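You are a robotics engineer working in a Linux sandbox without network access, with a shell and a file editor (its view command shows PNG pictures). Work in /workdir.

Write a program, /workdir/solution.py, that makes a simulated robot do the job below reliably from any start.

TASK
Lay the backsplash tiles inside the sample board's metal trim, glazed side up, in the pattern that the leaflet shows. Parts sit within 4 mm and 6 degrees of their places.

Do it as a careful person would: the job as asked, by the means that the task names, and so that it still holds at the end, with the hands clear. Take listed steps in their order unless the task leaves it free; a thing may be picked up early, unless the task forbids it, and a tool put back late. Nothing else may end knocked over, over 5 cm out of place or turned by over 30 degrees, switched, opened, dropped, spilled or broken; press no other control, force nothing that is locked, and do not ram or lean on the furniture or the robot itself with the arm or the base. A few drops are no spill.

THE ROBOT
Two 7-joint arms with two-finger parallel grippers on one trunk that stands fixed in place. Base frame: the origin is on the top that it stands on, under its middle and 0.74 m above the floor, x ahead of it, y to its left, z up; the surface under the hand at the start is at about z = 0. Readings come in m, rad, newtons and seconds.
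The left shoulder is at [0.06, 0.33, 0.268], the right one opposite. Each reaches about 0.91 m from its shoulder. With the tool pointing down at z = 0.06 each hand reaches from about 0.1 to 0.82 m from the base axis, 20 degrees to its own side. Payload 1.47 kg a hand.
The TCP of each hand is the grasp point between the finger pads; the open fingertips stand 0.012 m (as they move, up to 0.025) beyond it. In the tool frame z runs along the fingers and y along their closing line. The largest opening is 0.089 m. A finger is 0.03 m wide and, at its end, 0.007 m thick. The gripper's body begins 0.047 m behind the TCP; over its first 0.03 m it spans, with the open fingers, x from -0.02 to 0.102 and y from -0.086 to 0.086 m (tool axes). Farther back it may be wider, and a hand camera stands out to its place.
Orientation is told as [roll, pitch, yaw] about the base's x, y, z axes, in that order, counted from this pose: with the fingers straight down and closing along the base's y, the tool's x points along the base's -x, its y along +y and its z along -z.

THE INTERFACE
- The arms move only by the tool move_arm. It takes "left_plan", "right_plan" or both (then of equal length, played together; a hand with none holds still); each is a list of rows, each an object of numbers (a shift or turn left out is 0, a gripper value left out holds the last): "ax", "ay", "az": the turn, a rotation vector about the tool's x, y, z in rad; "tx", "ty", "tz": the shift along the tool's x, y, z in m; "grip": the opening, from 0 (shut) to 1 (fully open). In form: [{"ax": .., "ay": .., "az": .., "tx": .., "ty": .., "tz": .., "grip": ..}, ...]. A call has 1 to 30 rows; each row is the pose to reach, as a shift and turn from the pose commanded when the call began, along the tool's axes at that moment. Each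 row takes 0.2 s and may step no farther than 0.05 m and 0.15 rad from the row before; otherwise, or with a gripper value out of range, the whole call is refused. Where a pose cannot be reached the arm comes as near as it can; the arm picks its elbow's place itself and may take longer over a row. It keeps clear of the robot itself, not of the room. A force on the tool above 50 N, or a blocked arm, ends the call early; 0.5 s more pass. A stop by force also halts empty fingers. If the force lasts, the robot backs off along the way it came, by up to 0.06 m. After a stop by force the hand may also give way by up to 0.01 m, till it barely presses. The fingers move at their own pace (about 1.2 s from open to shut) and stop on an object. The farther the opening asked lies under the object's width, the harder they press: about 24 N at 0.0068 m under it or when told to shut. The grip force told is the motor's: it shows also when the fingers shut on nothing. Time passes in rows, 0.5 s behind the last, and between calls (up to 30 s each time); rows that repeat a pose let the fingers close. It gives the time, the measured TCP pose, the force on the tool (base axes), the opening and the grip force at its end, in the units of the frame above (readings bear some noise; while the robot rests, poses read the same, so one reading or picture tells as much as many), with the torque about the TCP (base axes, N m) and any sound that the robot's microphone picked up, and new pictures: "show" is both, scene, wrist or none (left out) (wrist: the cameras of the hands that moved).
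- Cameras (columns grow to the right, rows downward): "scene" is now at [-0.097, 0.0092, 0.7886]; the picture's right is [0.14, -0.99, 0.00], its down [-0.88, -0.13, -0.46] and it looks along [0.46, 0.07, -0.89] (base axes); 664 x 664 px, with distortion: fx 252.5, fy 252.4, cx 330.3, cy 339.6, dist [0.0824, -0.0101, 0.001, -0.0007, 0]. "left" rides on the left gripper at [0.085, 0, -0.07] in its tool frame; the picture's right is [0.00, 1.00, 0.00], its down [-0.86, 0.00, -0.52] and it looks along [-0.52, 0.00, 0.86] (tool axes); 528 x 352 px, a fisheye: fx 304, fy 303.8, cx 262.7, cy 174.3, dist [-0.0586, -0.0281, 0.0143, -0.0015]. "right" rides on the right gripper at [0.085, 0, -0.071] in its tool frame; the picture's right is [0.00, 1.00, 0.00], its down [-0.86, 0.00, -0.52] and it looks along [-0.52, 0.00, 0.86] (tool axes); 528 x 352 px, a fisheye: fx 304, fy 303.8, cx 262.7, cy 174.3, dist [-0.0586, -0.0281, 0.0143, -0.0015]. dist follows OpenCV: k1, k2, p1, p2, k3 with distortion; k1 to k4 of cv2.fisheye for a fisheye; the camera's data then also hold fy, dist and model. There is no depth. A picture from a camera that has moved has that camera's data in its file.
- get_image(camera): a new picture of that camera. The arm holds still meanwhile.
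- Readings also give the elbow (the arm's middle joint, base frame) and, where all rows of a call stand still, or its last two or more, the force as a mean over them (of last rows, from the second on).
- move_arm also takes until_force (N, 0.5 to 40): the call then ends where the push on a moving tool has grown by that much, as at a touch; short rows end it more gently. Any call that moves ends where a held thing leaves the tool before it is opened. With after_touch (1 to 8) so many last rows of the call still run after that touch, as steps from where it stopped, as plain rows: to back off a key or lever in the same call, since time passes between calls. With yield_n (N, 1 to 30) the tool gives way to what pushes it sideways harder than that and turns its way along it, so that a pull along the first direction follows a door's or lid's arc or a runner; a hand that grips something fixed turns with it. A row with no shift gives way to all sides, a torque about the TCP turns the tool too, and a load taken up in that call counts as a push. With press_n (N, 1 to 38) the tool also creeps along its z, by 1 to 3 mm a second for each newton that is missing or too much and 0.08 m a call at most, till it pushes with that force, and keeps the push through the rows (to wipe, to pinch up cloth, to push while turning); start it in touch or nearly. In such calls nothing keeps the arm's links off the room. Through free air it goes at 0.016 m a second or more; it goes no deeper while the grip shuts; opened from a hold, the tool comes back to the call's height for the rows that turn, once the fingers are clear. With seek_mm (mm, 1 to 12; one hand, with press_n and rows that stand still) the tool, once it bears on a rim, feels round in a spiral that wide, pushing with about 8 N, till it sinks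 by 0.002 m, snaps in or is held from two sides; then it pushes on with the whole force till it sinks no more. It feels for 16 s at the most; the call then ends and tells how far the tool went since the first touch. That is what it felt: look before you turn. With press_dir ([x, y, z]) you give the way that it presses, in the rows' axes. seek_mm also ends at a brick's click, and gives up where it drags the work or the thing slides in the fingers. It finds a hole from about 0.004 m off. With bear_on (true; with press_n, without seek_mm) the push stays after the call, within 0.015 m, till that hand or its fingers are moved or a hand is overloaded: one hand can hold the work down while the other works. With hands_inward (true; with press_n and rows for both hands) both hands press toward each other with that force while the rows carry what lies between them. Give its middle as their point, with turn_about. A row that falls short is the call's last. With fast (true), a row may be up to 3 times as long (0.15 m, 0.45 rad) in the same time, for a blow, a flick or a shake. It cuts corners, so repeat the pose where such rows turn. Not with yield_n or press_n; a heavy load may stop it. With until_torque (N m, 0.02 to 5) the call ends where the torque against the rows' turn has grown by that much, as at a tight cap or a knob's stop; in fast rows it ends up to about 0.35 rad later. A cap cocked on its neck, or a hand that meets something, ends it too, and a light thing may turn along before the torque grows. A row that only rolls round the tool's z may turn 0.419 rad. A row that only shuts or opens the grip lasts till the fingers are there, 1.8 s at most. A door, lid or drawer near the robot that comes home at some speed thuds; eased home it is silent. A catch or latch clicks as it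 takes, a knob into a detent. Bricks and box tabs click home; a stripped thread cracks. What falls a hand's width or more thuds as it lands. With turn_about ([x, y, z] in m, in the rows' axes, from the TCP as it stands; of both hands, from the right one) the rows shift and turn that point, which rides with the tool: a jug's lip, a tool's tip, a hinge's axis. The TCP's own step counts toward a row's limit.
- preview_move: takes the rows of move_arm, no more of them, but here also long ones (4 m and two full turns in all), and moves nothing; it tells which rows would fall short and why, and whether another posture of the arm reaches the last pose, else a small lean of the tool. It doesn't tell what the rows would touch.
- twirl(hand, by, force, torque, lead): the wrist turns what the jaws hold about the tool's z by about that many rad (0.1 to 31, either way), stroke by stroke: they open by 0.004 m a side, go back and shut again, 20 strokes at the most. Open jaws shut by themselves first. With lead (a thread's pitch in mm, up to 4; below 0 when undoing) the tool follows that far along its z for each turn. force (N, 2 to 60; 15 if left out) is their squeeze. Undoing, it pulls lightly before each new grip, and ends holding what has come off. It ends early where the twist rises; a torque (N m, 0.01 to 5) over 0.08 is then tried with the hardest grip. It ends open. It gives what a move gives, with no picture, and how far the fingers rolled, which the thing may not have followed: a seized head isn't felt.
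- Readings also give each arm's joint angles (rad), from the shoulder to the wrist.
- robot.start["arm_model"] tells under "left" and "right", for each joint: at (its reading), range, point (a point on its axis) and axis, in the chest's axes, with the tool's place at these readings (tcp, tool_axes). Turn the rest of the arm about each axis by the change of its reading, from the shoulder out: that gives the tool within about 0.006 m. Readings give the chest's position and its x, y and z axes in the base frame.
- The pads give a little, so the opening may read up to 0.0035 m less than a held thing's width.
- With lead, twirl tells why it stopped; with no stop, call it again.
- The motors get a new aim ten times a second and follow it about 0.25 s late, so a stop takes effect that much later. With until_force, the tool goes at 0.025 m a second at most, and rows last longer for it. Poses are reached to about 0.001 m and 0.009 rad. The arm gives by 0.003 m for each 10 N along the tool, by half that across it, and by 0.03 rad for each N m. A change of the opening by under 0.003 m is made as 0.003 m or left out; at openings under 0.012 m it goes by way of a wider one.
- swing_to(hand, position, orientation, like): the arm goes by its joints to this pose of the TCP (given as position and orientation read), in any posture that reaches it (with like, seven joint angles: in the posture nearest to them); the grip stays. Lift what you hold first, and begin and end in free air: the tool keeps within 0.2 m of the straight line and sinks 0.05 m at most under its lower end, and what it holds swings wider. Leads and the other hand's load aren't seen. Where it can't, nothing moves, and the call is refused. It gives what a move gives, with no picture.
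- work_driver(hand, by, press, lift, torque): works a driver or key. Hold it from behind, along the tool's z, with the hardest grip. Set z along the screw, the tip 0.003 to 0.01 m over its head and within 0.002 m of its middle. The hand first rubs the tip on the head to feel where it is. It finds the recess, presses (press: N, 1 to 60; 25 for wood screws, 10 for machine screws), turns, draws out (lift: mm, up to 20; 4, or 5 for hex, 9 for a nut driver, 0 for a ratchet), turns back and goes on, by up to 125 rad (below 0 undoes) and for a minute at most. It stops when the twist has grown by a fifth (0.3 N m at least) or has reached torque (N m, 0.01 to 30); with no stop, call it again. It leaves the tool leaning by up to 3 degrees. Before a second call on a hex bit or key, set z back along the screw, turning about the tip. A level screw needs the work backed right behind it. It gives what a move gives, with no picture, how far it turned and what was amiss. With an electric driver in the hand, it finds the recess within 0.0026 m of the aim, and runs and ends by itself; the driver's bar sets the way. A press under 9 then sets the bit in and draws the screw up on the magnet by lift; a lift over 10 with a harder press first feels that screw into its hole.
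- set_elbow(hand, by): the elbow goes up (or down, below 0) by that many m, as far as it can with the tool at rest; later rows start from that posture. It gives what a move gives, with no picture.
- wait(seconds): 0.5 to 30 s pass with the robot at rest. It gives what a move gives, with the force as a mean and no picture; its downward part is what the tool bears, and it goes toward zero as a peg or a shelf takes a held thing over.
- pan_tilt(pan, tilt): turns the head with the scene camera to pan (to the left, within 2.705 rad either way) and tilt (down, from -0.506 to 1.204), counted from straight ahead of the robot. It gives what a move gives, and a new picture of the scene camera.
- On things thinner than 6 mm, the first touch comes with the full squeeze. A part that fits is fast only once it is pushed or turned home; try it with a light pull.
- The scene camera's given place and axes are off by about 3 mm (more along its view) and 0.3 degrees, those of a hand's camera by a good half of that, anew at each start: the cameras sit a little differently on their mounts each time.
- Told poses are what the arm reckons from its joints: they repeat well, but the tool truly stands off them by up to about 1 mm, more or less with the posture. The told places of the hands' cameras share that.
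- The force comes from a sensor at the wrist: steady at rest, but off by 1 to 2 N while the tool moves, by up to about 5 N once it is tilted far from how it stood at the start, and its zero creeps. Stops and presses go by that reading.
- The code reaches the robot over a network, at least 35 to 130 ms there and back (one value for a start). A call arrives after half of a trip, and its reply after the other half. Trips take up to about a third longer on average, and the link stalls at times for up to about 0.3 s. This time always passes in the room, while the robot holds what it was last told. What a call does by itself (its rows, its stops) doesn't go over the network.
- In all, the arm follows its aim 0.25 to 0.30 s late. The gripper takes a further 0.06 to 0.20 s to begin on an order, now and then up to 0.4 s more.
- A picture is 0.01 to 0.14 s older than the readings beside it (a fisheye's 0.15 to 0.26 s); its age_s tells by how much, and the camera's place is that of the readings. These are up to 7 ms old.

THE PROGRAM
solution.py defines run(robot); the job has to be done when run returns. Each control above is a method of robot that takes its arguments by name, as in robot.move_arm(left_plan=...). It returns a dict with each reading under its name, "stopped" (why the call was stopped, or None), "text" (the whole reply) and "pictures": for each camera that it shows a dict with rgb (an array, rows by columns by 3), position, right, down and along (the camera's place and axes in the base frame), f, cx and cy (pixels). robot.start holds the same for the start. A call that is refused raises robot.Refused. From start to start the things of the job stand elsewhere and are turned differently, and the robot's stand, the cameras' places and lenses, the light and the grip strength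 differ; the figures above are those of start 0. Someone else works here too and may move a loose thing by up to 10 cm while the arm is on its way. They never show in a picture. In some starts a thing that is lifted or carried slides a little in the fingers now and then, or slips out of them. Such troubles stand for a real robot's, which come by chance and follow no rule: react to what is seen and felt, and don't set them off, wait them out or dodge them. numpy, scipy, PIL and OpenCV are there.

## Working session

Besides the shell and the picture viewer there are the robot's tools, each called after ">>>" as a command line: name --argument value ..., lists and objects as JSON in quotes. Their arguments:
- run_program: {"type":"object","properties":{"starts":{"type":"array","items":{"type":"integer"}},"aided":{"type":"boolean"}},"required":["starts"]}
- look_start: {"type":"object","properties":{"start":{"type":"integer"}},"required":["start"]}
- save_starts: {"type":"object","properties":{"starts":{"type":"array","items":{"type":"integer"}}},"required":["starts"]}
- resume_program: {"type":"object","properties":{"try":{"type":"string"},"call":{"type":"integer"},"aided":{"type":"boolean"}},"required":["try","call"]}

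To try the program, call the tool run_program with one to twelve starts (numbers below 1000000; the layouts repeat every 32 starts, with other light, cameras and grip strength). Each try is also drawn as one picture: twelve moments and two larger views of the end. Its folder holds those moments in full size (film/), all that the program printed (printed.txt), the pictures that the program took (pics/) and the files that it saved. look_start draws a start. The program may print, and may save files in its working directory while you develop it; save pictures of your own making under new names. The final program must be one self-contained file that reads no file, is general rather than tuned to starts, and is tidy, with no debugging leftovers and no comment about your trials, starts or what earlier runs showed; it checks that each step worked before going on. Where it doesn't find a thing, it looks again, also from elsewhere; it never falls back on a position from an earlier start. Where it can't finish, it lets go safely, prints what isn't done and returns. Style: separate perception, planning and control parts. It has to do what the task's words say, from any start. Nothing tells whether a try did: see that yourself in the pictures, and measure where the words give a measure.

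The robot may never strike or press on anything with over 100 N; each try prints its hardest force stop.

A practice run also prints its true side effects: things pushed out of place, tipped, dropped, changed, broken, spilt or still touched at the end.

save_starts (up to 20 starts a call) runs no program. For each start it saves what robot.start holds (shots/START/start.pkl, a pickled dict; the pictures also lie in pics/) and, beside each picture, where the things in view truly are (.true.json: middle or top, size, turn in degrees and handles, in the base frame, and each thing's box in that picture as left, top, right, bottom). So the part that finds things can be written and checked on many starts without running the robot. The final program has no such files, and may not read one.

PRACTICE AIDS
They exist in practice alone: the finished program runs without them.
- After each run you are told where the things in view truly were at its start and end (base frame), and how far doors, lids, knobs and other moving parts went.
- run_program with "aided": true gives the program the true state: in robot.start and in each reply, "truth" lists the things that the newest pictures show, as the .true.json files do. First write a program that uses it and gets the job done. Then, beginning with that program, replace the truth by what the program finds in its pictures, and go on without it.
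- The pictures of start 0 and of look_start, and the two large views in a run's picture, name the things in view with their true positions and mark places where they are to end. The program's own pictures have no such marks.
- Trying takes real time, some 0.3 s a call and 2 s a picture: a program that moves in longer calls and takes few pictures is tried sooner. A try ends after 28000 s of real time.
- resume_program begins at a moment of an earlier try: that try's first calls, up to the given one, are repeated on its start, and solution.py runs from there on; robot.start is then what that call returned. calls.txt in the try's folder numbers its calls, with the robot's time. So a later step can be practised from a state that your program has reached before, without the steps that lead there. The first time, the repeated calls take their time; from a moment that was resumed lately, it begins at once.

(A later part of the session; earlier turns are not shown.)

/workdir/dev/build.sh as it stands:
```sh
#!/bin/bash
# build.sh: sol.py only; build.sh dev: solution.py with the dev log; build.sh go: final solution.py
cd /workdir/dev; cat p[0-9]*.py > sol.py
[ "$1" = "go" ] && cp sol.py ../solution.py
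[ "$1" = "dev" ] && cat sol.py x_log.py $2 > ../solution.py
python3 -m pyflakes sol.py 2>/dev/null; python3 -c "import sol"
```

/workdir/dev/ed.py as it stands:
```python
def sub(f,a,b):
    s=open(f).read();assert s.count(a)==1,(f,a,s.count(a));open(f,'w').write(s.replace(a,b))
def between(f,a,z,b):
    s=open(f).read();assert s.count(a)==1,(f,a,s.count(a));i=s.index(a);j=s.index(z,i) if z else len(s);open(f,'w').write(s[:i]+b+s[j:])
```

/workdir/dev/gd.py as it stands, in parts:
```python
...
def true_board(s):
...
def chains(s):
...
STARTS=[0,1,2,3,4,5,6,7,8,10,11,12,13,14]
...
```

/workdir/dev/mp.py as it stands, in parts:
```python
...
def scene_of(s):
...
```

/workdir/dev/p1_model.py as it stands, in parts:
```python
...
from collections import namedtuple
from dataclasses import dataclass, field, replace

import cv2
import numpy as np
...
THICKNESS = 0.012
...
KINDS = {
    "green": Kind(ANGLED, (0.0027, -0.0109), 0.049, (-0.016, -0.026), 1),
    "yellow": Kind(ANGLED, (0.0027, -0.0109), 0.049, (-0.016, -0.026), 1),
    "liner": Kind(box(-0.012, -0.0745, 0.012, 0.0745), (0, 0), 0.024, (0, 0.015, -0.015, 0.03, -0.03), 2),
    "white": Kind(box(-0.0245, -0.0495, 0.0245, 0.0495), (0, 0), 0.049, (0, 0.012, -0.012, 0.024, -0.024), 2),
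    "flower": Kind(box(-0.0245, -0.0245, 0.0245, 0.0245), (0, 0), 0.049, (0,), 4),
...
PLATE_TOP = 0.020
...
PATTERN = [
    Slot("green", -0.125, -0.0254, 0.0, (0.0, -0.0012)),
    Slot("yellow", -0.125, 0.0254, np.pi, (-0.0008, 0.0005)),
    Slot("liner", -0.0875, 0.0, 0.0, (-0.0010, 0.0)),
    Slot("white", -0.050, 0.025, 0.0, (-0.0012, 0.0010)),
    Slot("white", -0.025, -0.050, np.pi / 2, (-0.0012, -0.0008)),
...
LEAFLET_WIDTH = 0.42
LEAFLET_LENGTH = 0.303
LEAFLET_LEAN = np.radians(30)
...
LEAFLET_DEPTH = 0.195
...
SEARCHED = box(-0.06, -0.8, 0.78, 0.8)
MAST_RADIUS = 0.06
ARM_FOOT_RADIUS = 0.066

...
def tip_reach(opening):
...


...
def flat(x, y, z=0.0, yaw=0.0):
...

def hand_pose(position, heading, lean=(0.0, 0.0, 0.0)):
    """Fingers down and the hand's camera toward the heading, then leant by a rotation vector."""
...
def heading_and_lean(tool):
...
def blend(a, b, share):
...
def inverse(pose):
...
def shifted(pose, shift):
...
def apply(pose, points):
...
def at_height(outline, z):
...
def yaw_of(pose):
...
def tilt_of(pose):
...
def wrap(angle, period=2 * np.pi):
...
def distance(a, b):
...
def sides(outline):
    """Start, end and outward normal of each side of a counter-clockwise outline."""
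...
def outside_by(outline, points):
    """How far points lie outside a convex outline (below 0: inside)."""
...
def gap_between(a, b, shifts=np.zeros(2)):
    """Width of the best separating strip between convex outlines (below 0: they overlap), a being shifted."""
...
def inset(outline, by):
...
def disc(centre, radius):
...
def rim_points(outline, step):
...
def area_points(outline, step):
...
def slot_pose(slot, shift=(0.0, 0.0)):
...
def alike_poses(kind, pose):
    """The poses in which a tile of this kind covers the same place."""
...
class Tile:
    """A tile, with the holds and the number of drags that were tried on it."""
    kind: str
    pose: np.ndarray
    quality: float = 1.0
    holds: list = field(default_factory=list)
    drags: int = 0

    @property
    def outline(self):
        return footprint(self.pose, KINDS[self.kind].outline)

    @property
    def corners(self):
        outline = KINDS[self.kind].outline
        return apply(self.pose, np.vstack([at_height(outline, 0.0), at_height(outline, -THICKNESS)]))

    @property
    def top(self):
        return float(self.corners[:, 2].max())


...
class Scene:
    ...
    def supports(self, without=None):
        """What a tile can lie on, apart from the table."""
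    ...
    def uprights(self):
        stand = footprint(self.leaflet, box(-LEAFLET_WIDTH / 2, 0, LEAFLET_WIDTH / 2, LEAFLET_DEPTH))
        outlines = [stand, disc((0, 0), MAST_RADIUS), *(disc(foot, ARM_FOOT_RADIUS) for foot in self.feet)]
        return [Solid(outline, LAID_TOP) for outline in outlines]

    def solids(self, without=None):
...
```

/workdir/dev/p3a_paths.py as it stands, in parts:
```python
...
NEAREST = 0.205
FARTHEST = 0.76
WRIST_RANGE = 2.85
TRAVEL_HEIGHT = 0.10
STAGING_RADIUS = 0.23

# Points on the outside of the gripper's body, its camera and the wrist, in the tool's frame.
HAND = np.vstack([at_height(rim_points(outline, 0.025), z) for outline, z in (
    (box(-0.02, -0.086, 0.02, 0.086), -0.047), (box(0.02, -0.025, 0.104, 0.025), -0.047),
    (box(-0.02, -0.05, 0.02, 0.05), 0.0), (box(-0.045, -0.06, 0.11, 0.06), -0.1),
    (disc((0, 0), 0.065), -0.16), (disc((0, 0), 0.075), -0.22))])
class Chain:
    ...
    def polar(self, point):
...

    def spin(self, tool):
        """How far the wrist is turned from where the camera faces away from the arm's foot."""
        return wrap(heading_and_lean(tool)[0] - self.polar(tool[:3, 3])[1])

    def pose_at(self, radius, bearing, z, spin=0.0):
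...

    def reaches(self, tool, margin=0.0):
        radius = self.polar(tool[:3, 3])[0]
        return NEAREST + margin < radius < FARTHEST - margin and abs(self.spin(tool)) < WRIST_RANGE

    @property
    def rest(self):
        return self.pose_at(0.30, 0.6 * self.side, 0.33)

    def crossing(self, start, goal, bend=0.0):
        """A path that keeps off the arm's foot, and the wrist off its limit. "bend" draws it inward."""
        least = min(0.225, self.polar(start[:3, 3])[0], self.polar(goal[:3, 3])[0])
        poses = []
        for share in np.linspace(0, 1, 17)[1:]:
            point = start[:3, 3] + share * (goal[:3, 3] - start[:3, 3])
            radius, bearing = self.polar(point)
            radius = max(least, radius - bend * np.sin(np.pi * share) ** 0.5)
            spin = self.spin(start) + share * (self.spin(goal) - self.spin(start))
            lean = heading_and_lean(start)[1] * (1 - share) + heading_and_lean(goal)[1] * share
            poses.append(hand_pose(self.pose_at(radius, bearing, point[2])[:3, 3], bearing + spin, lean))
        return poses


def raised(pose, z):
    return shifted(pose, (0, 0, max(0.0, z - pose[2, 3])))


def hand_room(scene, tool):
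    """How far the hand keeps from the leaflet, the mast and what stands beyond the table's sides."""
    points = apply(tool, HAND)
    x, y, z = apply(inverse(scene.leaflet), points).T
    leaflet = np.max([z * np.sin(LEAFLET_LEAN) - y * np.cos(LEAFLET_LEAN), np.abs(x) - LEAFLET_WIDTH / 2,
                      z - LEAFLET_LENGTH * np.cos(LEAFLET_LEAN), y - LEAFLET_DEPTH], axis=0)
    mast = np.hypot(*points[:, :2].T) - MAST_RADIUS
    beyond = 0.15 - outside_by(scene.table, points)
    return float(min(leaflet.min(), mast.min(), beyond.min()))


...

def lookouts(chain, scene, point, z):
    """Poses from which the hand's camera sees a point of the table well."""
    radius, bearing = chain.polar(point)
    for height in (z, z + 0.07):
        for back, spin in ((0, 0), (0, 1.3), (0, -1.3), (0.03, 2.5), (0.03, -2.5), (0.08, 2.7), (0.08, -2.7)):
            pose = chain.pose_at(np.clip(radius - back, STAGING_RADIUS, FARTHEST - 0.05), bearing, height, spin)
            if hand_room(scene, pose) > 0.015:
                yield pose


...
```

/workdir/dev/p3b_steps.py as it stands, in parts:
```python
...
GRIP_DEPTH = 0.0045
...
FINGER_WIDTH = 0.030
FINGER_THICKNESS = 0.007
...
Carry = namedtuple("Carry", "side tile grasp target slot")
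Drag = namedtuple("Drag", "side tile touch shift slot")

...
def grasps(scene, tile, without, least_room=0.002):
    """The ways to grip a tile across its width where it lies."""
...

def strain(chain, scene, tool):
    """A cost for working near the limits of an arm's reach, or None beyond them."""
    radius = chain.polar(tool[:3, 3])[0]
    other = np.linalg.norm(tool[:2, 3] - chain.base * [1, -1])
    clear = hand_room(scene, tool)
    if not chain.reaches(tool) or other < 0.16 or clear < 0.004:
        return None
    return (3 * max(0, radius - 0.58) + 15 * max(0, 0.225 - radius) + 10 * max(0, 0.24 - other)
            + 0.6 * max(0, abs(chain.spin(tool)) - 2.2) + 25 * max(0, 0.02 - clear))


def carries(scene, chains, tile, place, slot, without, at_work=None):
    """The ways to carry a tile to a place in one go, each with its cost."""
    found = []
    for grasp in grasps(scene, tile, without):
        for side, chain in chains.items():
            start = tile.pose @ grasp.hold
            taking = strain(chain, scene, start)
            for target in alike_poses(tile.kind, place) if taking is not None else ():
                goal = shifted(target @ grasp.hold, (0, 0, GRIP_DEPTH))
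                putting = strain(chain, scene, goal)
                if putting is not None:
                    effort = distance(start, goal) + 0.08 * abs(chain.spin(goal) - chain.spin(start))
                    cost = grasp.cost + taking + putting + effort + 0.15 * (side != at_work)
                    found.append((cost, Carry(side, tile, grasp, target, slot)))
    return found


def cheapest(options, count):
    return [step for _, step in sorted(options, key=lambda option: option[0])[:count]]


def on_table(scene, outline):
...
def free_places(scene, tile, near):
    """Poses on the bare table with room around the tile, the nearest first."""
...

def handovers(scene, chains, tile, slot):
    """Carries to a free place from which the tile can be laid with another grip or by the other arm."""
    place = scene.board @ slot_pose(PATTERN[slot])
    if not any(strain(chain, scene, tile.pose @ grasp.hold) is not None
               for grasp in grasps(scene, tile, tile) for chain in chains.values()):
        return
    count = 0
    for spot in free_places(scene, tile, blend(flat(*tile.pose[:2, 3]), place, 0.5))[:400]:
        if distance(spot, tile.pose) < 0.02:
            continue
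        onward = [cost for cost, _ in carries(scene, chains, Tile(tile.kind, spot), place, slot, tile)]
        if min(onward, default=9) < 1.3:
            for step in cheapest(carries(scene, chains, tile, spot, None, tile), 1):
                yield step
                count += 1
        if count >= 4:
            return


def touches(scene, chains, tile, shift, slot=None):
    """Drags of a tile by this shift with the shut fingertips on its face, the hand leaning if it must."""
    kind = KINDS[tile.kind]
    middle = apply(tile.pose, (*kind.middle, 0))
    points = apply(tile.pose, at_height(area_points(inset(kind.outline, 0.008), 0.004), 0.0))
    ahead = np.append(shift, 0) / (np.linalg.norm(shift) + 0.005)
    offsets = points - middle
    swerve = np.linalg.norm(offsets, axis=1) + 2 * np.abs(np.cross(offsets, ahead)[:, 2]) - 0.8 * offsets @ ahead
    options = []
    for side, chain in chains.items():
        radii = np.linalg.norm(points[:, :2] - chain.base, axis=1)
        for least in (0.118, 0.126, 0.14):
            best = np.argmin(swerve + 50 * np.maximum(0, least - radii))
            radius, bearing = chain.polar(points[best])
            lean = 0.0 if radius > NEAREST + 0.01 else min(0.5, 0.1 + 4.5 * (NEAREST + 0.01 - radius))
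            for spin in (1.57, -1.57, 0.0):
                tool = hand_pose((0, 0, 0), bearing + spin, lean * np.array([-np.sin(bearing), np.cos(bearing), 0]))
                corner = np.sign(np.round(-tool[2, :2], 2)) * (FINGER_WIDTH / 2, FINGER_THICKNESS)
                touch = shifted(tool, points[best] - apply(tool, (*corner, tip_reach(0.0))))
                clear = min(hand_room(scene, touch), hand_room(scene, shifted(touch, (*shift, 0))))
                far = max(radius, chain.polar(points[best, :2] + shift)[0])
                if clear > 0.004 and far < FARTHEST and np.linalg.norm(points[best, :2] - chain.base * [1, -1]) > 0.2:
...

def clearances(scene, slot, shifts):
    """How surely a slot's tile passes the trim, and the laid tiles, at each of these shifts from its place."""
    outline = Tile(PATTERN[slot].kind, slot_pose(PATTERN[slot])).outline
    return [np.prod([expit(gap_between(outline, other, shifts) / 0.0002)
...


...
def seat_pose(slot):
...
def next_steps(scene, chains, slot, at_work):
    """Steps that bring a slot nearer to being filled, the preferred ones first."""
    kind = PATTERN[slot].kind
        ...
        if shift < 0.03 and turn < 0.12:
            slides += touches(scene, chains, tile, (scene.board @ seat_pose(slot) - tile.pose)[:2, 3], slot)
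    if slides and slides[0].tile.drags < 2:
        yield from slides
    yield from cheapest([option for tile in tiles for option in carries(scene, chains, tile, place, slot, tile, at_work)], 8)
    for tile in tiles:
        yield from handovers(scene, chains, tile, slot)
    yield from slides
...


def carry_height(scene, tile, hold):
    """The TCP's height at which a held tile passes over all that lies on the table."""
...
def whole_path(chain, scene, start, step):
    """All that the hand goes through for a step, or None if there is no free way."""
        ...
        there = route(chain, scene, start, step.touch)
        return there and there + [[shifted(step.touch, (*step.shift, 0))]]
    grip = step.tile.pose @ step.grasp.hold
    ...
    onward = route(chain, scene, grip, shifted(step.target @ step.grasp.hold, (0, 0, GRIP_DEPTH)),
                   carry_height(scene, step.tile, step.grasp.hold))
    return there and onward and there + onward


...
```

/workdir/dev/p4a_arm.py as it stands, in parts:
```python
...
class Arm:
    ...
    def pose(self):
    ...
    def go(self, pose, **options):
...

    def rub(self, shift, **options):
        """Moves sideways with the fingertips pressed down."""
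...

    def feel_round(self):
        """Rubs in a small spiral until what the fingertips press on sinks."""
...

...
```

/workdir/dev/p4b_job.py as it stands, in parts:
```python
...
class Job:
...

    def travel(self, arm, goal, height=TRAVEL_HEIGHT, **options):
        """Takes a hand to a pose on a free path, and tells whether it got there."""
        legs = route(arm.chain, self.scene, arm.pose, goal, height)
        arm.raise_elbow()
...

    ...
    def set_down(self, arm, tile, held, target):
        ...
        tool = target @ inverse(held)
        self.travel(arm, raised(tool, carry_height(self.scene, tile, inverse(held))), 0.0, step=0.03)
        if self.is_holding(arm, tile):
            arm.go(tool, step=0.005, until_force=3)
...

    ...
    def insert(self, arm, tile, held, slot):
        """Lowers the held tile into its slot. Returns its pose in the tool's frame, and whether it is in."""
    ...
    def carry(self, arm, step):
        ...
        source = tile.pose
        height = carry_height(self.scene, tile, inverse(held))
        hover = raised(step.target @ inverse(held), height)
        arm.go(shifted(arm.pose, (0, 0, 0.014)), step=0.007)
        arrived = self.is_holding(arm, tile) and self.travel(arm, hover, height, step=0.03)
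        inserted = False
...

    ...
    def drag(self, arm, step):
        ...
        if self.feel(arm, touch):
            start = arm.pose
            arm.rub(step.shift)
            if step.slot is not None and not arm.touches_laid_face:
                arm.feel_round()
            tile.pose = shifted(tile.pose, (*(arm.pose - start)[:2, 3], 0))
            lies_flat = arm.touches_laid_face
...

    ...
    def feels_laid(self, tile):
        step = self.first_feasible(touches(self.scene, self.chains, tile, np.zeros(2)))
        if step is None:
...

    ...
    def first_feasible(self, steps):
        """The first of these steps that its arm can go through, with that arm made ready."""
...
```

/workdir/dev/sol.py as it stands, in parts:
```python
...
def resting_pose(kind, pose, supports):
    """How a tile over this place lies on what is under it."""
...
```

```bash
cd /workdir/dev; cat > /tmp/e1.py <<'EOF'
import sys;sys.path.insert(0,'/workdir/dev')
from ed import *
sub('p1_model.py','''MAST_RADIUS = 0.06
''','''TRUNK_RADIUS = 0.022
TRUNK_FOOT_RADIUS = 0.06
''')
sub('p1_model.py','disc((0, 0), MAST_RADIUS)','disc((0, 0), TRUNK_FOOT_RADIUS)')
f='p3a_paths.py'
sub(f,'''STAGING_RADIUS = 0.23
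''','''STAGING_RADIUS = 0.23
OTHER_ARM_RADIUS = 0.19
''')
sub(f,'''    def spin(self, tool):''','''    def from_other_arm(self, point):
        return np.linalg.norm(point[..., :2] - self.base * [1, -1], axis=-1)

    def spin(self, tool):''')
between(f,'    def reaches(self, tool','    @property\n    def rest','''    def reaches(self, tool, margin=0.0):
        return (NEAREST + margin < self.polar(tool[:3, 3])[0] < FARTHEST - margin
                and self.from_other_arm(tool[:3, 3]) > OTHER_ARM_RADIUS + margin
                and abs(self.spin(tool)) < WRIST_RANGE - 10 * margin)

    def lean_needed(self, point):
        """How far the hand has to lean away from the arm's foot for its tip to get to a point."""
        short = NEAREST + 0.01 - self.polar(point)[0]
        return min(0.5, 0.1 + 4.5 * short) if short > 0 else 0.0

''')
between(f,'def hand_room(','def lookouts(','''def hand_room(scene, tool, body=HAND):
    """How far the hand keeps from the leaflet, the trunk and what stands beyond the table's sides."""
    points = apply(tool, body)
    x, y, z = apply(inverse(scene.leaflet), points).T
    leaflet = np.max([z * np.sin(LEAFLET_LEAN) - y * np.cos(LEAFLET_LEAN), np.abs(x) - LEAFLET_WIDTH / 2,
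                      z - LEAFLET_LENGTH * np.cos(LEAFLET_LEAN), y - LEAFLET_DEPTH], axis=0)
    trunk = np.hypot(*points[:, :2].T) - np.where(points[:, 2] < 0.05, TRUNK_FOOT_RADIUS, TRUNK_RADIUS)
    beyond = 0.15 - outside_by(scene.table, points)
    return float(min(leaflet.min(), trunk.min(), beyond.min()))


def loaded_hand(kind, held):
    """The hand's points together with those of the tile that it holds."""
    return np.vstack([HAND, apply(held, at_height(rim_points(KINDS[kind].outline, 0.02), -THICKNESS))])


def route(chain, scene, start, goal, height=TRAVEL_HEIGHT, body=HAND):
    """The legs of a free path: up, across and down. None if there is none."""
    def staged(pose, z):
        radius, bearing = chain.polar(pose[:3, 3])
        outward = STAGING_RADIUS - radius if radius < NEAREST - 0.01 else 0.0
        for turn in np.array([0.0, -0.4, -0.8]) * np.sign(bearing):
            way = np.array([np.cos(bearing + turn), np.sin(bearing + turn), 0]) / np.cos(turn / 2)
            stage = shifted(raised(pose, z), outward * way)
            if hand_room(scene, stage, body) > 0.02:
                break
        return stage

    needed = min(0.02, hand_room(scene, start, body), hand_room(scene, goal, body)) - 0.003
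    for z, bend in ((height, 0.0), (height, 0.07), (height, -0.07), (height, 0.15), (height + 0.1, 0.15), (0.33, 0.1)):
        crossing = chain.crossing(staged(start, z), staged(goal, z), bend)
        if all(hand_room(scene, pose, body) > needed for pose in crossing):
            legs = [[raised(start, z)], [staged(start, z), *crossing, raised(goal, z)], [goal]]
            return legs[int(start[2, 3] > z - 0.003):2 + int(goal[2, 3] < z)]
    return None


''')
between(f,'    def crossing(','def raised(','''    def crossing(self, start, goal, bend=0.0):
        """A path that keeps off the arm's foot, and the wrist off its limit. "bend" draws it inward, or ahead."""
        least = min(0.225, self.polar(start[:3, 3])[0], self.polar(goal[:3, 3])[0])
        poses = []
        for share in np.linspace(0, 1, 17)[1:]:
            bulge = bend * np.sin(np.pi * share) ** 0.5
            point = start[:3, 3] + share * (goal[:3, 3] - start[:3, 3]) + (max(0.0, -bulge), 0, 0)
            radius, bearing = self.polar(point)
            radius = max(least, radius - max(0.0, bulge))
            spin = self.spin(start) + share * (self.spin(goal) - self.spin(start))
            lean = heading_and_lean(start)[1] * (1 - share) + heading_and_lean(goal)[1] * share
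            poses.append(hand_pose(self.pose_at(radius, bearing, point[2])[:3, 3], bearing + spin, lean))
        return poses


''')
f='p3b_steps.py'
sub(f,'Drag = namedtuple("Drag", "side tile touch shift slot")','Drag = namedtuple("Drag", "side tile touch end shift slot")')
between(f,'def strain(','def carries(','''def strain(chain, scene, tool, margin=0.0):
    """A cost for working near the limits of an arm's reach, or None beyond them."""
    if not chain.reaches(tool, margin):
        return None
    radius, clear = chain.polar(tool[:3, 3])[0], hand_room(scene, tool)
    if clear < 0.004 + margin / 2:
        return None
    return (3 * max(0, radius - 0.58) + 15 * max(0, 0.225 - radius) + 25 * max(0, 0.02 - clear)
            + 10 * max(0, 0.24 - chain.from_other_arm(tool[:3, 3])) + 0.6 * max(0, abs(chain.spin(tool)) - 2.2))


def takings(scene, chains, tile, without, margin=0.0):
    """The ways for an arm to take a tile, even if that lies off by the margin: cost, side and grasp."""
    return [(grasp.cost + cost, side, grasp) for grasp in grasps(scene, tile, without, 0.002 + 0.4 * margin)
            for side, chain in chains.items()
            if (cost := strain(chain, scene, tile.pose @ grasp.hold, margin)) is not None]


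''')
between(f,'def carries(','def cheapest(','''def carries(scene, chains, tile, ways, place, slot, at_work=None):
    """The carries to a place that begin with one of these ways to take a tile, each with its cost."""
    found = []
    for taking, side, grasp in ways:
        chain, start = chains[side], tile.pose @ grasp.hold
        for target in alike_poses(tile.kind, place):
            goal = shifted(target @ grasp.hold, (0, 0, GRIP_DEPTH))
            putting = strain(chain, scene, goal)
            if putting is not None:
                effort = distance(start, goal) + 0.08 * abs(chain.spin(goal) - chain.spin(start))
                found.append((taking + putting + effort + 0.15 * (side != at_work), Carry(side, tile, grasp, target, slot)))
    return found


def least_cost(options):
    return min((option[0] for option in options), default=np.inf)


''')
between(f,'def handovers(','def clearances(','''def handovers(scene, chains, tile, slot):
    """Carries to a free place from which the tile can be laid with another grip or by the other arm."""
    place = scene.board @ slot_pose(PATTERN[slot])
    ways = takings(scene, chains, tile, tile)
    options, spots = [], 0
    for spot in free_places(scene, tile, blend(flat(*tile.pose[:2, 3]), place, 0.5))[:1500] if ways else ():
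        there = carries(scene, chains, tile, ways, spot, None)
        if there and (distance(spot, tile.pose) > 0.02 or abs(wrap(yaw_of(spot) - yaw_of(tile.pose))) > 0.3):
            moved = Tile(tile.kind, spot)
            onward = carries(scene, chains, moved, takings(scene, chains, moved, tile, 0.01), place, slot)
            if onward:
                options.append((least_cost(there) + least_cost(onward), cheapest(there, 1)[0]))
        if len(options) >= 25:
            break
    return cheapest(options, 6)


def touch_pose(point, heading, bearing, lean):
    """The shut fingertips on a point, the hand leaning toward the bearing."""
    tool = hand_pose((0, 0, 0), heading, lean * np.array([-np.sin(bearing), np.cos(bearing), 0]))
    corner = np.sign(np.round(-tool[2, :2], 2)) * (FINGER_WIDTH / 2, FINGER_THICKNESS)
    return shifted(tool, point - apply(tool, (*corner, tip_reach(0.0))))


def touches(scene, chains, tile, shift, slot=None):
    """Drags of a tile by this shift with the shut fingertips on its face, each with its cost."""
    kind = KINDS[tile.kind]
    points = apply(tile.pose, at_height(area_points(inset(kind.outline, 0.008), 0.004), 0.0))
    offsets = points - apply(tile.pose, (*kind.middle, 0))
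    ahead = np.append(shift, 0) / (np.linalg.norm(shift) + 0.005)
    swerve = np.linalg.norm(offsets, axis=1) + 2 * np.abs(np.cross(offsets, ahead)[:, 2]) - 0.8 * offsets @ ahead
    options = []
    for side, chain in chains.items():
        radii = np.linalg.norm(points[:, :2] - chain.base, axis=1)
        crowding = np.maximum(0, OTHER_ARM_RADIUS + 0.01 - chain.from_other_arm(points))
        choices = {np.argmin(swerve + 50 * (np.maximum(0, least - radii) + crowding)) for least in (0.118, 0.128, 0.145)}
        for best in choices:
            start, end = points[best], points[best] + (*shift, 0)
            far, lean = max(radii[best], chain.polar(end)[0]), chain.lean_needed(start)
            last_lean = max(chain.lean_needed(end), min(lean, 0.1))
            if far > FARTHEST or crowding[best] > 0.01 or last_lean > 5 * lean + 1e-9:
                continue
            for aside, spin in product((0.0, 0.5, -0.5) if lean else (0.0,), (1.57, -1.57, 0.0)):
                bearing = chain.polar(start)[1] + aside
                touch, last = (touch_pose(point, bearing + spin, bearing, angle / np.cos(aside))
                               for point, angle in ((start, lean), (end, last_lean)))
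                clear = min(hand_room(scene, blend(touch, last, share)) for share in (0.0, 0.33, 0.67, 1.0))
                if clear > 0.004 and abs(chain.spin(last)) < WRIST_RANGE:
                    cost = swerve[best] + 0.1 * far + 0.02 * (spin == 0) + 0.02 * abs(aside) + 2 * max(0, 0.02 - clear)
                    options.append((cost, Drag(side, tile, touch, last, shift, slot)))
    return options


def free_shifts(scene, tile):
    """Shifts by which a tile can be slid, each with a cost for its length and for what it grazes, the best first."""
    bottom = tile.corners[:, 2].min()
    shifts = np.array([length * np.array([np.cos(angle), np.sin(angle)])
                       for length in np.arange(0.02, 0.29, 0.015) for angle in np.arange(32) * np.pi / 16])
    costs = np.linalg.norm(shifts, axis=1)
    for wall in scene.solids(tile):
        if wall.top > bottom + 0.003:
            now = gap_between(tile.outline, wall.outline)
            gaps = gap_between(tile.outline, wall.outline, np.linspace(0.1 * shifts, shifts, 10)).min(axis=0)
            bump = 0.1 if wall.top < PLATE_TOP - 0.003 else np.inf
            costs += 6 * np.maximum(0, min(now, 0.015) - gaps) + np.where(gaps < min(now, 0.004) - 0.001, bump, 0)
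    return [(costs[i], shifts[i]) for i in np.argsort(costs)
            if costs[i] < np.inf and on_table(scene, tile.outline + shifts[i])]


def drags_to_free(scene, chains, tile):
    """Drags that bring a tile to where it can be taken, or else a bit away from the arms' feet."""
    def from_feet(pose):
        return min(np.linalg.norm(pose[:2, 3] - scene.feet, axis=1))

    options, halfway = [], []
    for cost, shift in free_shifts(scene, tile):
        moved = Tile(tile.kind, resting_pose(tile.kind, shifted(tile.pose, (*shift, 0)), scene.supports(tile)))
        taking = least_cost(takings(scene, chains, moved, tile, 0.015))
        gain = from_feet(moved.pose) - from_feet(tile.pose)
        if taking < np.inf:
            options += [(cost + 0.15 * taking + extra, drag) for extra, drag in
                        sorted(touches(scene, chains, tile, shift), key=lambda option: option[0])[:4]]
        elif gain > 0.03 and len(halfway) < 20:
            halfway += [(cost - 2 * gain + extra, drag) for extra, drag in touches(scene, chains, tile, shift)]
        if len(options) >= 40:
            break
    return cheapest(options, 20) + cheapest(halfway, 10)


''')
sub(f,'''            slides += touches(scene, chains, tile, (scene.board @ seat_pose(slot) - tile.pose)[:2, 3], slot)
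''','''            slides += cheapest(touches(scene, chains, tile, (scene.board @ seat_pose(slot) - tile.pose)[:2, 3], slot), 9)
''')
sub(f,'''    yield from cheapest([option for tile in tiles for option in carries(scene, chains, tile, place, slot, tile, at_work)], 8)
''','''    yield from cheapest([option for tile in tiles for option in
                         carries(scene, chains, tile, takings(scene, chains, tile, tile), place, slot, at_work)], 10)
''')
sub(f,'there + [[shifted(step.touch, (*step.shift, 0))]]','there + [[step.end]]')
sub(f,'''carry_height(scene, step.tile, step.grasp.hold))''','''carry_height(scene, step.tile, step.grasp.hold), loaded_hand(step.tile.kind, inverse(step.grasp.hold)))''')
sub('p1_model.py','from dataclasses import dataclass, field, replace\n','from dataclasses import dataclass, field, replace\nfrom itertools import product\n')
f='p4a_arm.py'
between(f,'    def rub(','    def feel_round','''    def rub(self, goal):
        """Moves to a pose with the fingertips pressed down."""
        self.go(goal, step=0.008, press_n=6, press_dir=(-self.pose[2, :3]).tolist())

''')
f='p4b_job.py'
sub(f,'def travel(self, arm, goal, height=TRAVEL_HEIGHT, **options):','def travel(self, arm, goal, height=TRAVEL_HEIGHT, body=HAND, **options):')
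sub(f,'route(arm.chain, self.scene, arm.pose, goal, height)','route(arm.chain, self.scene, arm.pose, goal, height, body)')
sub(f,'''        self.travel(arm, raised(tool, carry_height(self.scene, tile, inverse(held))), 0.0, step=0.03)
''','''        height = carry_height(self.scene, tile, inverse(held))
        self.travel(arm, raised(tool, height), height, loaded_hand(tile.kind, held), step=0.03)
''')
sub(f,'self.travel(arm, hover, height, step=0.03)','self.travel(arm, hover, height, loaded_hand(tile.kind, held), step=0.03)')
sub(f,'''            start = arm.pose
            arm.rub(step.shift)
''','''            goal = shifted(step.end, (arm.pose - step.touch)[:3, 3])
            arm.rub(goal)
''')
sub(f,'(*(arm.pose - start)[:2, 3], 0)','(*(step.shift + (arm.pose - goal)[:2, 3]), 0)')
sub(f,'self.first_feasible(touches(self.scene, self.chains, tile, np.zeros(2)))','self.first_feasible(cheapest(touches(self.scene, self.chains, tile, np.zeros(2)), 9))')
sub(f,'''    def rub''','''    def rub''') if False else None
EOF
python3 /tmp/e1.py && ./build.sh
cat > t16.py <<'EOF'
from mp import *
import time,sys
def plan_all(sc,C):
    at=None;out=[]
    for i,sl in enumerate(PATTERN):
        for k in range(5):
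            st=next((x for x in next_steps(sc,C,i,at) if whole_path(C[x.side],sc,C[x.side].rest,x)),None)
            if st is None: out.append('NONE');break
            at=st.side
            if isinstance(st,Drag): out.append(f'drag{at[0]}{st.tile.pose[:2,3].round(2)}+{st.shift.round(2)}t{tilt_of(st.touch):.2f}');st.tile.pose=shifted(st.tile.pose,(*st.shift,0));st.tile.drags+=1
            elif st.slot is None: out.append('hand'+at[0]+str(st.target[:2,3].round(2)));st.tile.pose=st.target
            else: out.append(at[0]+('%.1f'%st.grasp.cost if st.grasp.cost>0.05 else ''));sc.loose.remove(st.tile);sc.laid[i]=seat_pose(i);break
        else: out.append('STUCK')
    return out
if __name__=='__main__':
  for s in map(int,sys.argv[1:]) if sys.argv[1:] else STARTS:
    sc=scene_of(s);t=time.time();print(s,' '.join(plan_all(sc,chains(s))),round(time.time()-t,1),flush=True)
EOF
python3 t16.py
```

```text
0 r r r r l l l r0.4 l l dragl[0.17 0.43]+[0.05 0.08]t0.42 l 0.9
1 l l l l l l r dragr[ 0.17 -0.32]+[ 0.09 -0.13]t0.50 r r r r 1.4
2 r l l l l l l r0.2 r r dragl[0.15 0.49]+[0.03 0.04]t0.25 l 0.8
3 dragl[0.22 0.27]+[ 0.05 -0.02]t0.28 l l l l r r r0.1 l r r dragr[ 0.11 -0.17]+[0.02 0.08]t0.36 r 1.2
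4 l r r r l l l l0.4 dragl[0.19 0.25]+[ 0.05 -0.01]t0.39 l0.2 l r 0.6
5 r l r r r l l l0.2 l dragr[ 0.56 -0.24]+[-0.03 -0.02]t0.00 r l 0.5
6 r l l l r l r dragl[0.22 0.35]+[0.03 0.01]t0.34 l0.4 r dragr[ 0.63 -0.24]+[-0.03 -0.04]t0.00 r dragl[0.15 0.48]+[0.02 0.05]t0.27 dragl[0.17 0.53]+[-0.02  0.  ]t0.00 dragl[0.15 0.53]+[0.02 0.  ]t0.00 dragl[0.17 0.53]+[-0.02  0.  ]t0.00 dragl[0.15 0.54]+[-0.02  0.  ]t0.00 STUCK 20.8
7 r r r r r r l l l l dragl[0.24 0.27]+[ 0.05 -0.01]t0.22 l 0.7
8 r r r l r0.1 r l0.4 dragr[ 0.17 -0.45]+[ 0.04 -0.04]t0.35 r l l dragl[0.22 0.28]+[0.03 0.01]t0.25 l 1.0
10 l l l l l l dragr[ 0.16 -0.22]+[0.05 0.04]t0.42 r dragl[0.17 0.42]+[0.09 0.04]t0.45 l r r r 1.6
11 l l r r l0.5 r dragl[0.07 0.17]+[-0.   -0.04]t0.33 r dragr[ 0.04 -0.21]+[0.02 0.09]t0.57 l dragl[0.18 0.37]+[0.09 0.04]t0.49 l r dragr[ 0.25 -0.3 ]+[0.05 0.01]t0.25 r 2.4
12 dragr[ 0.22 -0.23]+[0.07 0.  ]t0.27 r r l l l l l r r l dragl[0.2  0.31]+[0.1 0. ]t0.43 l 1.4
13 l l l l r r r l0.3 r r r0.1 0.3
14 dragr[ 0.18 -0.26]+[0.08 0.05]t0.47 r r r r r r l l l l dragl[0.18 0.38]+[0.07 0.03]t0.42 l 1.4
```

```bash
cd /workdir/dev; cat > /tmp/a.py <<'EOF'
import sys;sys.path.insert(0,'/workdir/dev')
from mp import *
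for s in range(16):
    sc=None;b=true_board(s);C=chains(s)
    o=[]
    for i in (0,1,9,10):
        sl=PATTERN[i];p=b@slot_pose(sl)
        g=p@hand_pose((0,-0.016,0.02),np.pi/2)
        o.append('%d:%.3f'%(i,min(c.polar(g[:3,3])[0] for c in C.values())))
    print(s,b[:2,3].round(3),round(np.degrees(yaw_of(b))),*o,[c.base.round(3) for c in C.values()])
s=6;sc=scene_of(s);C=chains(s);p=sc.board@slot_pose(PATTERN[10])
for h in (1,-1):
  for a in (-0.016,-0.026):
    g=p@hand_pose((0,a,0.02),h*np.pi/2)
    print(h,a,g[:3,3].round(3),[(round(c.polar(g[:3,3])[0],3),round(c.spin(g),2)) for c in C.values()],hand_room(sc,g))
EOF
python3 /tmp/a.py; python3 mp.py 6 11
```

```text
0 [0.28 0.04] 178 0:0.424 1:0.471 9:0.259 10:0.337 [array([0.06, 0.33]), array([ 0.06, -0.33])]
1 [ 0.32 -0.07] -88 0:0.349 1:0.402 9:0.256 10:0.330 [array([0.06, 0.33]), array([ 0.06, -0.33])]
2 [0.33 0.11] -94 0:0.254 1:0.334 9:0.385 10:0.433 [array([0.06, 0.33]), array([ 0.06, -0.33])]
3 [0.35 0.  ] -90 0:0.325 1:0.393 9:0.325 10:0.393 [array([0.06, 0.33]), array([ 0.06, -0.33])]
4 [ 0.35 -0.07] 172 0:0.508 1:0.457 9:0.363 10:0.287 [array([0.06, 0.33]), array([ 0.06, -0.33])]
5 [0.3  0.05] 27 0:0.321 1:0.318 9:0.449 10:0.378 [array([0.06, 0.33]), array([ 0.06, -0.33])]
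6 [0.27 0.12] 91 0:0.419 1:0.372 9:0.266 10:0.189 [array([0.06, 0.33]), array([ 0.06, -0.33])]
7 [0.33 0.  ] -94 0:0.309 1:0.379 9:0.304 10:0.365 [array([0.06, 0.33]), array([ 0.06, -0.33])]
8 [ 0.3  -0.05] -179 0:0.484 1:0.435 9:0.337 10:0.261 [array([0.06, 0.33]), array([ 0.06, -0.33])]
9 [0.35 0.  ] -90 0:0.325 1:0.393 9:0.325 10:0.393 [array([0.06, 0.33]), array([ 0.06, -0.33])]
10 [0.37 0.11] -94 0:0.293 1:0.374 9:0.415 10:0.468 [array([0.06, 0.33]), array([ 0.06, -0.33])]
11 [ 0.25 -0.05] -90 0:0.297 1:0.347 9:0.217 10:0.282 [array([0.06, 0.33]), array([ 0.06, -0.33])]
12 [0.22 0.01] -95 0:0.228 1:0.287 9:0.246 10:0.285 [array([0.06, 0.33]), array([ 0.06, -0.33])]
13 [ 0.37 -0.06] -2 0:0.298 1:0.367 9:0.491 10:0.536 [array([0.06, 0.33]), array([ 0.06, -0.33])]
14 [0.21 0.02] -87 0:0.214 1:0.261 9:0.250 10:0.301 [array([0.06, 0.33]), array([ 0.06, -0.33])]
15 [ 0.35 -0.1 ] -90 0:0.396 1:0.453 9:0.273 10:0.351 [array([0.06, 0.33]), array([ 0.06, -0.33])]
1 -0.016 [0.23 0.25 0.05] [(0.189, 0.45), (0.604, -1.27)] 0.24329354842828946
1 -0.026 [0.22 0.25 0.05] [(0.18, 0.48), (0.601, -1.29)] 0.2362735857791077
-1 -0.016 [0.23 0.25 0.05] [(0.189, -2.69), (0.604, 1.87)] 0.20175304604761304
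-1 -0.026 [0.22 0.25 0.05] [(0.18, -2.66), (0.601, 1.85)] 0.19638041095553913
```

View /workdir/pics/z.png

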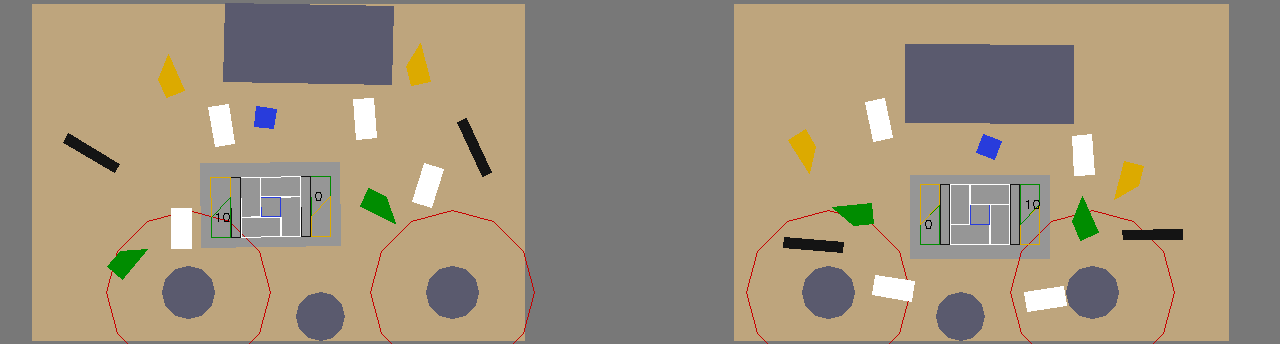

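```bash
cd /workdir/dev; cat > /tmp/e1.py <<'EOF'
import sys;sys.path.insert(0,'/workdir/dev')
from ed import *
s=open('p1_model.py').read().replace('(-0.016, -0.026), 1)','(-0.016, -0.026, -0.007, -0.001), 1)');open('p1_model.py','w').write(s)
sub('p3a_paths.py','OTHER_ARM_RADIUS = 0.19','OTHER_ARM_RADIUS = 0.185')
sub('p3b_steps.py','10 * max(0, 0.24 - chain.from_other_arm(tool[:3, 3]))','25 * max(0, 0.23 - chain.from_other_arm(tool[:3, 3]))')
EOF
python3 /tmp/e1.py; ./build.sh dev; python3 t16.py 5 6 10 11
```

```text
5 r l r r r l l l0.2 l dragr[ 0.56 -0.24]+[-0.03 -0.02]t0.00 r l 0.6
6 r l l l r l r r0.4 r dragr[ 0.63 -0.24]+[-0.03 -0.04]t0.00 r dragl[0.15 0.48]+[0.02 0.05]t0.27 handl[0.3  0.36] r0.2 5.5
10 l l l l l l dragr[ 0.16 -0.22]+[0.02 0.06]t0.42 r dragl[0.17 0.42]+[0.09 0.04]t0.45 l r r r 1.6
11 l l r r l0.5 r r0.4 dragr[ 0.04 -0.21]+[0.02 0.09]t0.57 l0.2 dragl[0.18 0.37]+[0.09 0.04]t0.49 l r l0.2 1.7
```

>>> run_program --starts '[0,3,6,11,1,13]'

```text
start 0: the program ran to its end; ended at 441 s after 319 calls; force stops 0; side effects: none; picture: runs/013_start0/film.png
truly, at the start (base frame, m): tile sample board middle [0.276, 0.047, 0.015], turned 178.0 degrees; angled tile middle [0.375, -0.184, 0.006], turned -20.0 degrees; angled tile middle [0.535, 0.438, 0.006], turned -91.0 degrees; liner tile middle [0.264, -0.367, 0.006], turned -92.0 degrees; mini subway tile middle [0.232, 0.308, 0.006], turned -126.0 degrees; mini subway tile middle [0.243, -0.222, 0.006], turned -87.0 degrees; flower tile middle [0.516, 0.342, 0.006], turned -92.0 degrees; mini subway tile middle [0.408, 0.296, 0.006], turned 129.0 degrees; mini subway tile middle [0.481, -0.161, 0.006], turned 26.0 degrees; liner tile middle [0.439, 0.557, 0.006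], turned -136.0 degrees; angled tile middle [0.444, -0.333, 0.006], turned -36.0 degrees; angled tile middle [0.17, 0.431, 0.006], turned -72.0 degrees; leaflet middle [0.667, 0.072, 0.133], turned -90.0 degrees
truly, at the end (base frame, m): tile sample board middle [0.276, 0.047, 0.015], turned 178.0 degrees; angled tile middle [0.402, 0.064, 0.026], turned 178.0 degrees; angled tile middle [0.151, 0.071, 0.026], turned 178.0 degrees; liner tile middle [0.365, 0.039, 0.026], turned -2.0 degrees; mini subway tile middle [0.227, 0.067, 0.026], turned 178.0 degrees; mini subway tile middle [0.251, -0.009, 0.026], turned -91.0 degrees; flower tile middle [0.278, 0.042, 0.026], turned 178.0 degrees; mini subway tile middle [0.304, 0.091, 0.026], turned 88.0 degrees; mini subway tile middle [0.327, 0.014, 0.026], turned -2.0 degrees; liner tile middle [0.189, 0.043, 0.026], turned 178.0 degrees; angled tile middle [0.4, 0.013, 0.026], turned -2.0 degrees; angled tile middle [0.15, 0.02, 0.026], turned -2.0 degrees
All tiles are laid.
{'carry': 12, 'drag': 1, 'set_down': 0, 'lose': 1, 'check_board': 1, 'feels_laid': 0} blocked 1 stops 14

start 3: the program ran to its end; ended at 419 s after 324 calls; force stops 0; side effects: none; picture: runs/013_start3/film.png
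truly, at the start (base frame, m): tile sample board middle [0.349, 0.0, 0.015], turned -90.0 degrees; angled tile middle [0.112, -0.175, 0.006], turned -53.0 degrees; angled tile middle [0.407, 0.278, 0.006], turned 149.0 degrees; liner tile middle [0.359, -0.381, 0.006], turned 87.0 degrees; mini subway tile middle [0.491, 0.516, 0.006], turned 50.0 degrees; mini subway tile middle [0.356, -0.301, 0.006], turned -78.0 degrees; flower tile middle [0.518, 0.01, 0.006], turned 6.0 degrees; mini subway tile middle [0.516, 0.184, 0.006], turned -29.0 degrees; mini subway tile middle [0.357, -0.222, 0.006], turned 95.0 degrees; liner tile middle [0.368, 0.425, 0.006], turned 35.0 degrees; angled tile middle [0.489, -0.273, 0.006], turned 179.0 degrees; angled tile middle [0.215, 0.266, 0.006], turned -5.0 degrees; leaflet middle [0.679, -0.02, 0.133], turned -90.0 degrees
truly, at the end (base frame, m): tile sample board middle [0.349, 0.0, 0.015], turned -90.0 degrees; angled tile middle [0.381, -0.125, 0.026], turned 90.0 degrees; angled tile middle [0.381, 0.126, 0.026], turned 90.0 degrees; liner tile middle [0.355, -0.085, 0.026], turned 90.0 degrees; mini subway tile middle [0.33, -0.048, 0.026], turned -90.0 degrees; mini subway tile middle [0.304, 0.027, 0.026], turned 0.0 degrees; flower tile middle [0.353, 0.001, 0.026], turned 0.0 degrees; mini subway tile middle [0.38, 0.051, 0.026], turned -90.0 degrees; mini subway tile middle [0.405, -0.023, 0.026], turned -180.0 degrees; liner tile middle [0.355, 0.089, 0.026], turned -89.0 degrees; angled tile middle [0.329, -0.126, 0.026], turned -90.0 degrees; angled tile middle [0.329, 0.126, 0.026], turned -90.0 degrees
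All tiles are laid.
{'carry': 12, 'drag': 2, 'set_down': 0, 'lose': 1, 'check_board': 1, 'feels_laid': 0} blocked 0 stops 15

start 6: the program ran to its end; ended at 709 s after 532 calls; force stops 0; side effects: none; picture: runs/013_start6/film.png
truly, at the start (base frame, m): tile sample board middle [0.279, 0.124, 0.015], turned 91.0 degrees; angled tile middle [0.275, -0.155, 0.006], turned 154.0 degrees; angled tile middle [0.601, 0.38, 0.006], turned -67.0 degrees; liner tile middle [0.419, -0.385, 0.006], turned 114.0 degrees; mini subway tile middle [0.22, 0.345, 0.006], turned -91.0 degrees; mini subway tile middle [0.326, -0.27, 0.006], turned 73.0 degrees; flower tile middle [0.494, 0.136, 0.006], turned -100.0 degrees; mini subway tile middle [0.477, 0.245, 0.006], turned -81.0 degrees; mini subway tile middle [0.492, -0.112, 0.006], turned -86.0 degrees; liner tile middle [0.408, 0.569, 0.006], turned 149.0 degrees; angled tile middle [0.627, -0.241, 0.006], turned -76.0 degrees; angled tile middle [0.146, 0.48, 0.006], turned -130.0 degrees; leaflet middle [0.675, 0.031, 0.133], turned -91.0 degrees
truly, at the end (base frame, m): tile sample board middle [0.279, 0.124, 0.015], turned 91.0 degrees; angled tile middle [0.3, -0.002, 0.026], turned 90.0 degrees; angled tile middle [0.249, -0.003, 0.026], turned -89.0 degrees; liner tile middle [0.275, 0.035, 0.026], turned -90.0 degrees; mini subway tile middle [0.297, 0.171, 0.026], turned -89.0 degrees; mini subway tile middle [0.324, 0.097, 0.026], turned -179.0 degrees; flower tile middle [0.274, 0.122, 0.026], turned -89.0 degrees; mini subway tile middle [0.222, 0.146, 0.026], turned -179.0 degrees; mini subway tile middle [0.248, 0.072, 0.026], turned -89.0 degrees; liner tile middle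 [0.272, 0.209, 0.026], turned 90.0 degrees; angled tile middle [0.298, 0.25, 0.026], turned 91.0 degrees; angled tile middle [0.3, 0.36, 0.006], turned 142.0 degrees
Not done: the green tile of step 11 couldn't be laid. Tiles not laid: 11 (green).
{'carry': 21, 'drag': 3, 'set_down': 10, 'lose': 1, 'check_board': 1, 'feels_laid': 0} blocked 5 stops 23

start 11: the program ran to its end; ended at 410 s after 384 calls; force stops 0; side effects: none; picture: runs/013_start11/film.png
truly, at the start (base frame, m): tile sample board middle [0.249, -0.05, 0.015], turned -90.0 degrees; angled tile middle [0.245, -0.303, 0.006], turned -66.0 degrees; angled tile middle [0.411, 0.382, 0.006], turned 122.0 degrees; liner tile middle [0.205, -0.483, 0.006], turned -179.0 degrees; mini subway tile middle [0.07, 0.165, 0.006], turned -9.0 degrees; mini subway tile middle [0.045, -0.215, 0.006], turned -170.0 degrees; flower tile middle [0.424, -0.07, 0.006], turned 69.0 degrees; mini subway tile middle [0.49, 0.203, 0.006], turned 102.0 degrees; mini subway tile middle [0.404, -0.307, 0.006], turned 94.0 degrees; liner tile middle [0.178, 0.365, 0.006], turned -6.0 degrees; angled tile middle [0.336, -0.422, 0.006], turned 76.0 degrees; angled tile middle [0.252, 0.267, 0.006], turned 5.0 degrees; leaflet middle [0.579, -0.07, 0.133], turned -90.0 degrees
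truly, at the end (base frame, m): tile sample board middle [0.249, -0.05, 0.015], turned -90.0 degrees; angled tile middle [0.245, -0.303, 0.006], turned -66.0 degrees; angled tile middle [0.281, 0.076, 0.026], turned 90.0 degrees; liner tile middle [0.255, 0.039, 0.026], turned -90.0 degrees; mini subway tile middle [0.306, -0.074, 0.026], turned 0.0 degrees; mini subway tile middle [0.045, -0.215, 0.006], turned -170.0 degrees; flower tile middle [0.255, -0.048, 0.026], turned 89.0 degrees; mini subway tile middle [0.204, -0.024, 0.026], turned 0.0 degrees; mini subway tile middle [0.28, 0.002, 0.026], turned 90.0 degrees; liner tile middle [0.178, 0.365, 0.006], turned -6.0 degrees; angled tile middle [0.336, -0.422, 0.006], turned 76.0 degrees; angled tile middle [0.229, 0.076, 0.026], turned -90.0 degrees
Not done: the white tile of step 8 couldn't be laid. Tiles not laid: 8 (white), 9 (liner), 10 (yellow), 11 (green).
{'carry': 7, 'drag': 10, 'set_down': 0, 'lose': 10, 'check_board': 0, 'feels_laid': 0} blocked 1 stops 8

start 1: the program ran to its end; ended at 365 s after 527 calls; force stops 0; side effects: none; picture: runs/013_start1/film.png
truly, at the start (base frame, m): tile sample board middle [0.311, -0.072, 0.015], turned -88.0 degrees; angled tile middle [0.304, -0.368, 0.006], turned 89.0 degrees; angled tile middle [0.448, 0.241, 0.006], turned 170.0 degrees; liner tile middle [0.416, -0.476, 0.006], turned 95.0 degrees; mini subway tile middle [0.262, 0.205, 0.006], turned -14.0 degrees; mini subway tile middle [0.168, -0.323, 0.006], turned 176.0 degrees; flower tile middle [0.609, 0.251, 0.006], turned 173.0 degrees; mini subway tile middle [0.585, 0.168, 0.006], turned 77.0 degrees; mini subway tile middle [0.435, -0.293, 0.006],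 turned -89.0 degrees; liner tile middle [0.424, 0.392, 0.006], turned -109.0 degrees; angled tile middle [0.457, -0.404, 0.006], turned -81.0 degrees; angled tile middle [0.581, 0.388, 0.006], turned -3.0 degrees; leaflet middle [0.669, -0.146, 0.133], turned -89.0 degrees
truly, at the end (base frame, m): tile sample board middle [0.311, -0.072, 0.015], turned -88.0 degrees; angled tile middle [0.287, 0.053, 0.026], turned -88.0 degrees; angled tile middle [0.339, 0.055, 0.026], turned 92.0 degrees; liner tile middle [0.416, -0.476, 0.006], turned 95.0 degrees; mini subway tile middle [0.341, -0.02, 0.026], turned -88.0 degrees; mini subway tile middle [0.168, -0.323, 0.006], turned 176.0 degrees; flower tile middle [0.316, -0.072, 0.026], turned 92.0 degrees; mini subway tile middle [0.265, -0.047, 0.026], turned 2.0 degrees; mini subway tile middle [0.369, -0.094, 0.026], turned 2.0 degrees; liner tile middle [0.314, 0.016, 0.026], turned -88.0 degrees; angled tile middle [0.457, -0.404, 0.006], turned -81.0 degrees; angled tile middle [0.581, 0.388, 0.006], turned -3.0 degrees
Not done: the white tile of step 8 couldn't be laid. Tiles not laid: 8 (white), 9 (liner), 10 (yellow), 11 (green).
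{'carry': 7, 'drag': 0, 'set_down': 0, 'lose': 0, 'check_board': 0, 'feels_laid': 0} blocked 0 stops 7

start 13: the program ran to its end; ended at 549 s after 430 calls; force stops 0; side effects: none; picture: runs/013_start13/film.png
truly, at the start (base frame, m): tile sample board middle [0.374, -0.067, 0.015], turned -2.0 degrees; angled tile middle [0.222, -0.405, 0.006], turned 88.0 degrees; angled tile middle [0.528, 0.271, 0.006], turned -75.0 degrees; liner tile middle [0.437, -0.461, 0.006], turned 64.0 degrees; mini subway tile middle [0.336, 0.162, 0.006], turned -92.0 degrees; mini subway tile middle [0.268, -0.259, 0.006], turned -129.0 degrees; flower tile middle [0.312, 0.237, 0.006], turned 81.0 degrees; mini subway tile middle [0.54, 0.188, 0.006], turned -85.0 degrees; mini subway tile middle [0.506, -0.317, 0.006], turned -173.0 degrees; liner tile middle [0.486, 0.459, 0.006], turned -147.0 degrees; angled tile middle [0.382, -0.307, 0.006], turned 7.0 degrees; angled tile middle [0.289, 0.324, 0.006], turned 77.0 degrees; leaflet middle [0.678, -0.073, 0.133], turned -91.0 degrees
truly, at the end (base frame, m): tile sample board middle [0.374, -0.067, 0.015], turned -2.0 degrees; angled tile middle [0.501, -0.04, 0.026], turned 178.0 degrees; angled tile middle [0.249, -0.032, 0.026], turned 178.0 degrees; liner tile middle [0.46, -0.065, 0.026], turned 178.0 degrees; mini subway tile middle [0.323, -0.033, 0.026], turned 178.0 degrees; mini subway tile middle [0.347, -0.111, 0.026], turned -92.0 degrees; flower tile middle [0.373, -0.062, 0.026], turned 88.0 degrees; mini subway tile middle [0.422, -0.088, 0.026], turned 178.0 degrees; mini subway tile middle [0.4, -0.011, 0.026], turned -92.0 degrees; liner tile middle [0.285, -0.058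, 0.026], turned 178.0 degrees; angled tile middle [0.499, -0.092, 0.026], turned -2.0 degrees; angled tile middle [0.247, -0.082, 0.026], turned -2.0 degrees
All tiles are laid.
{'carry': 21, 'drag': 2, 'set_down': 1, 'lose': 10, 'check_board': 2, 'feels_laid': 0} blocked 2 stops 21
```

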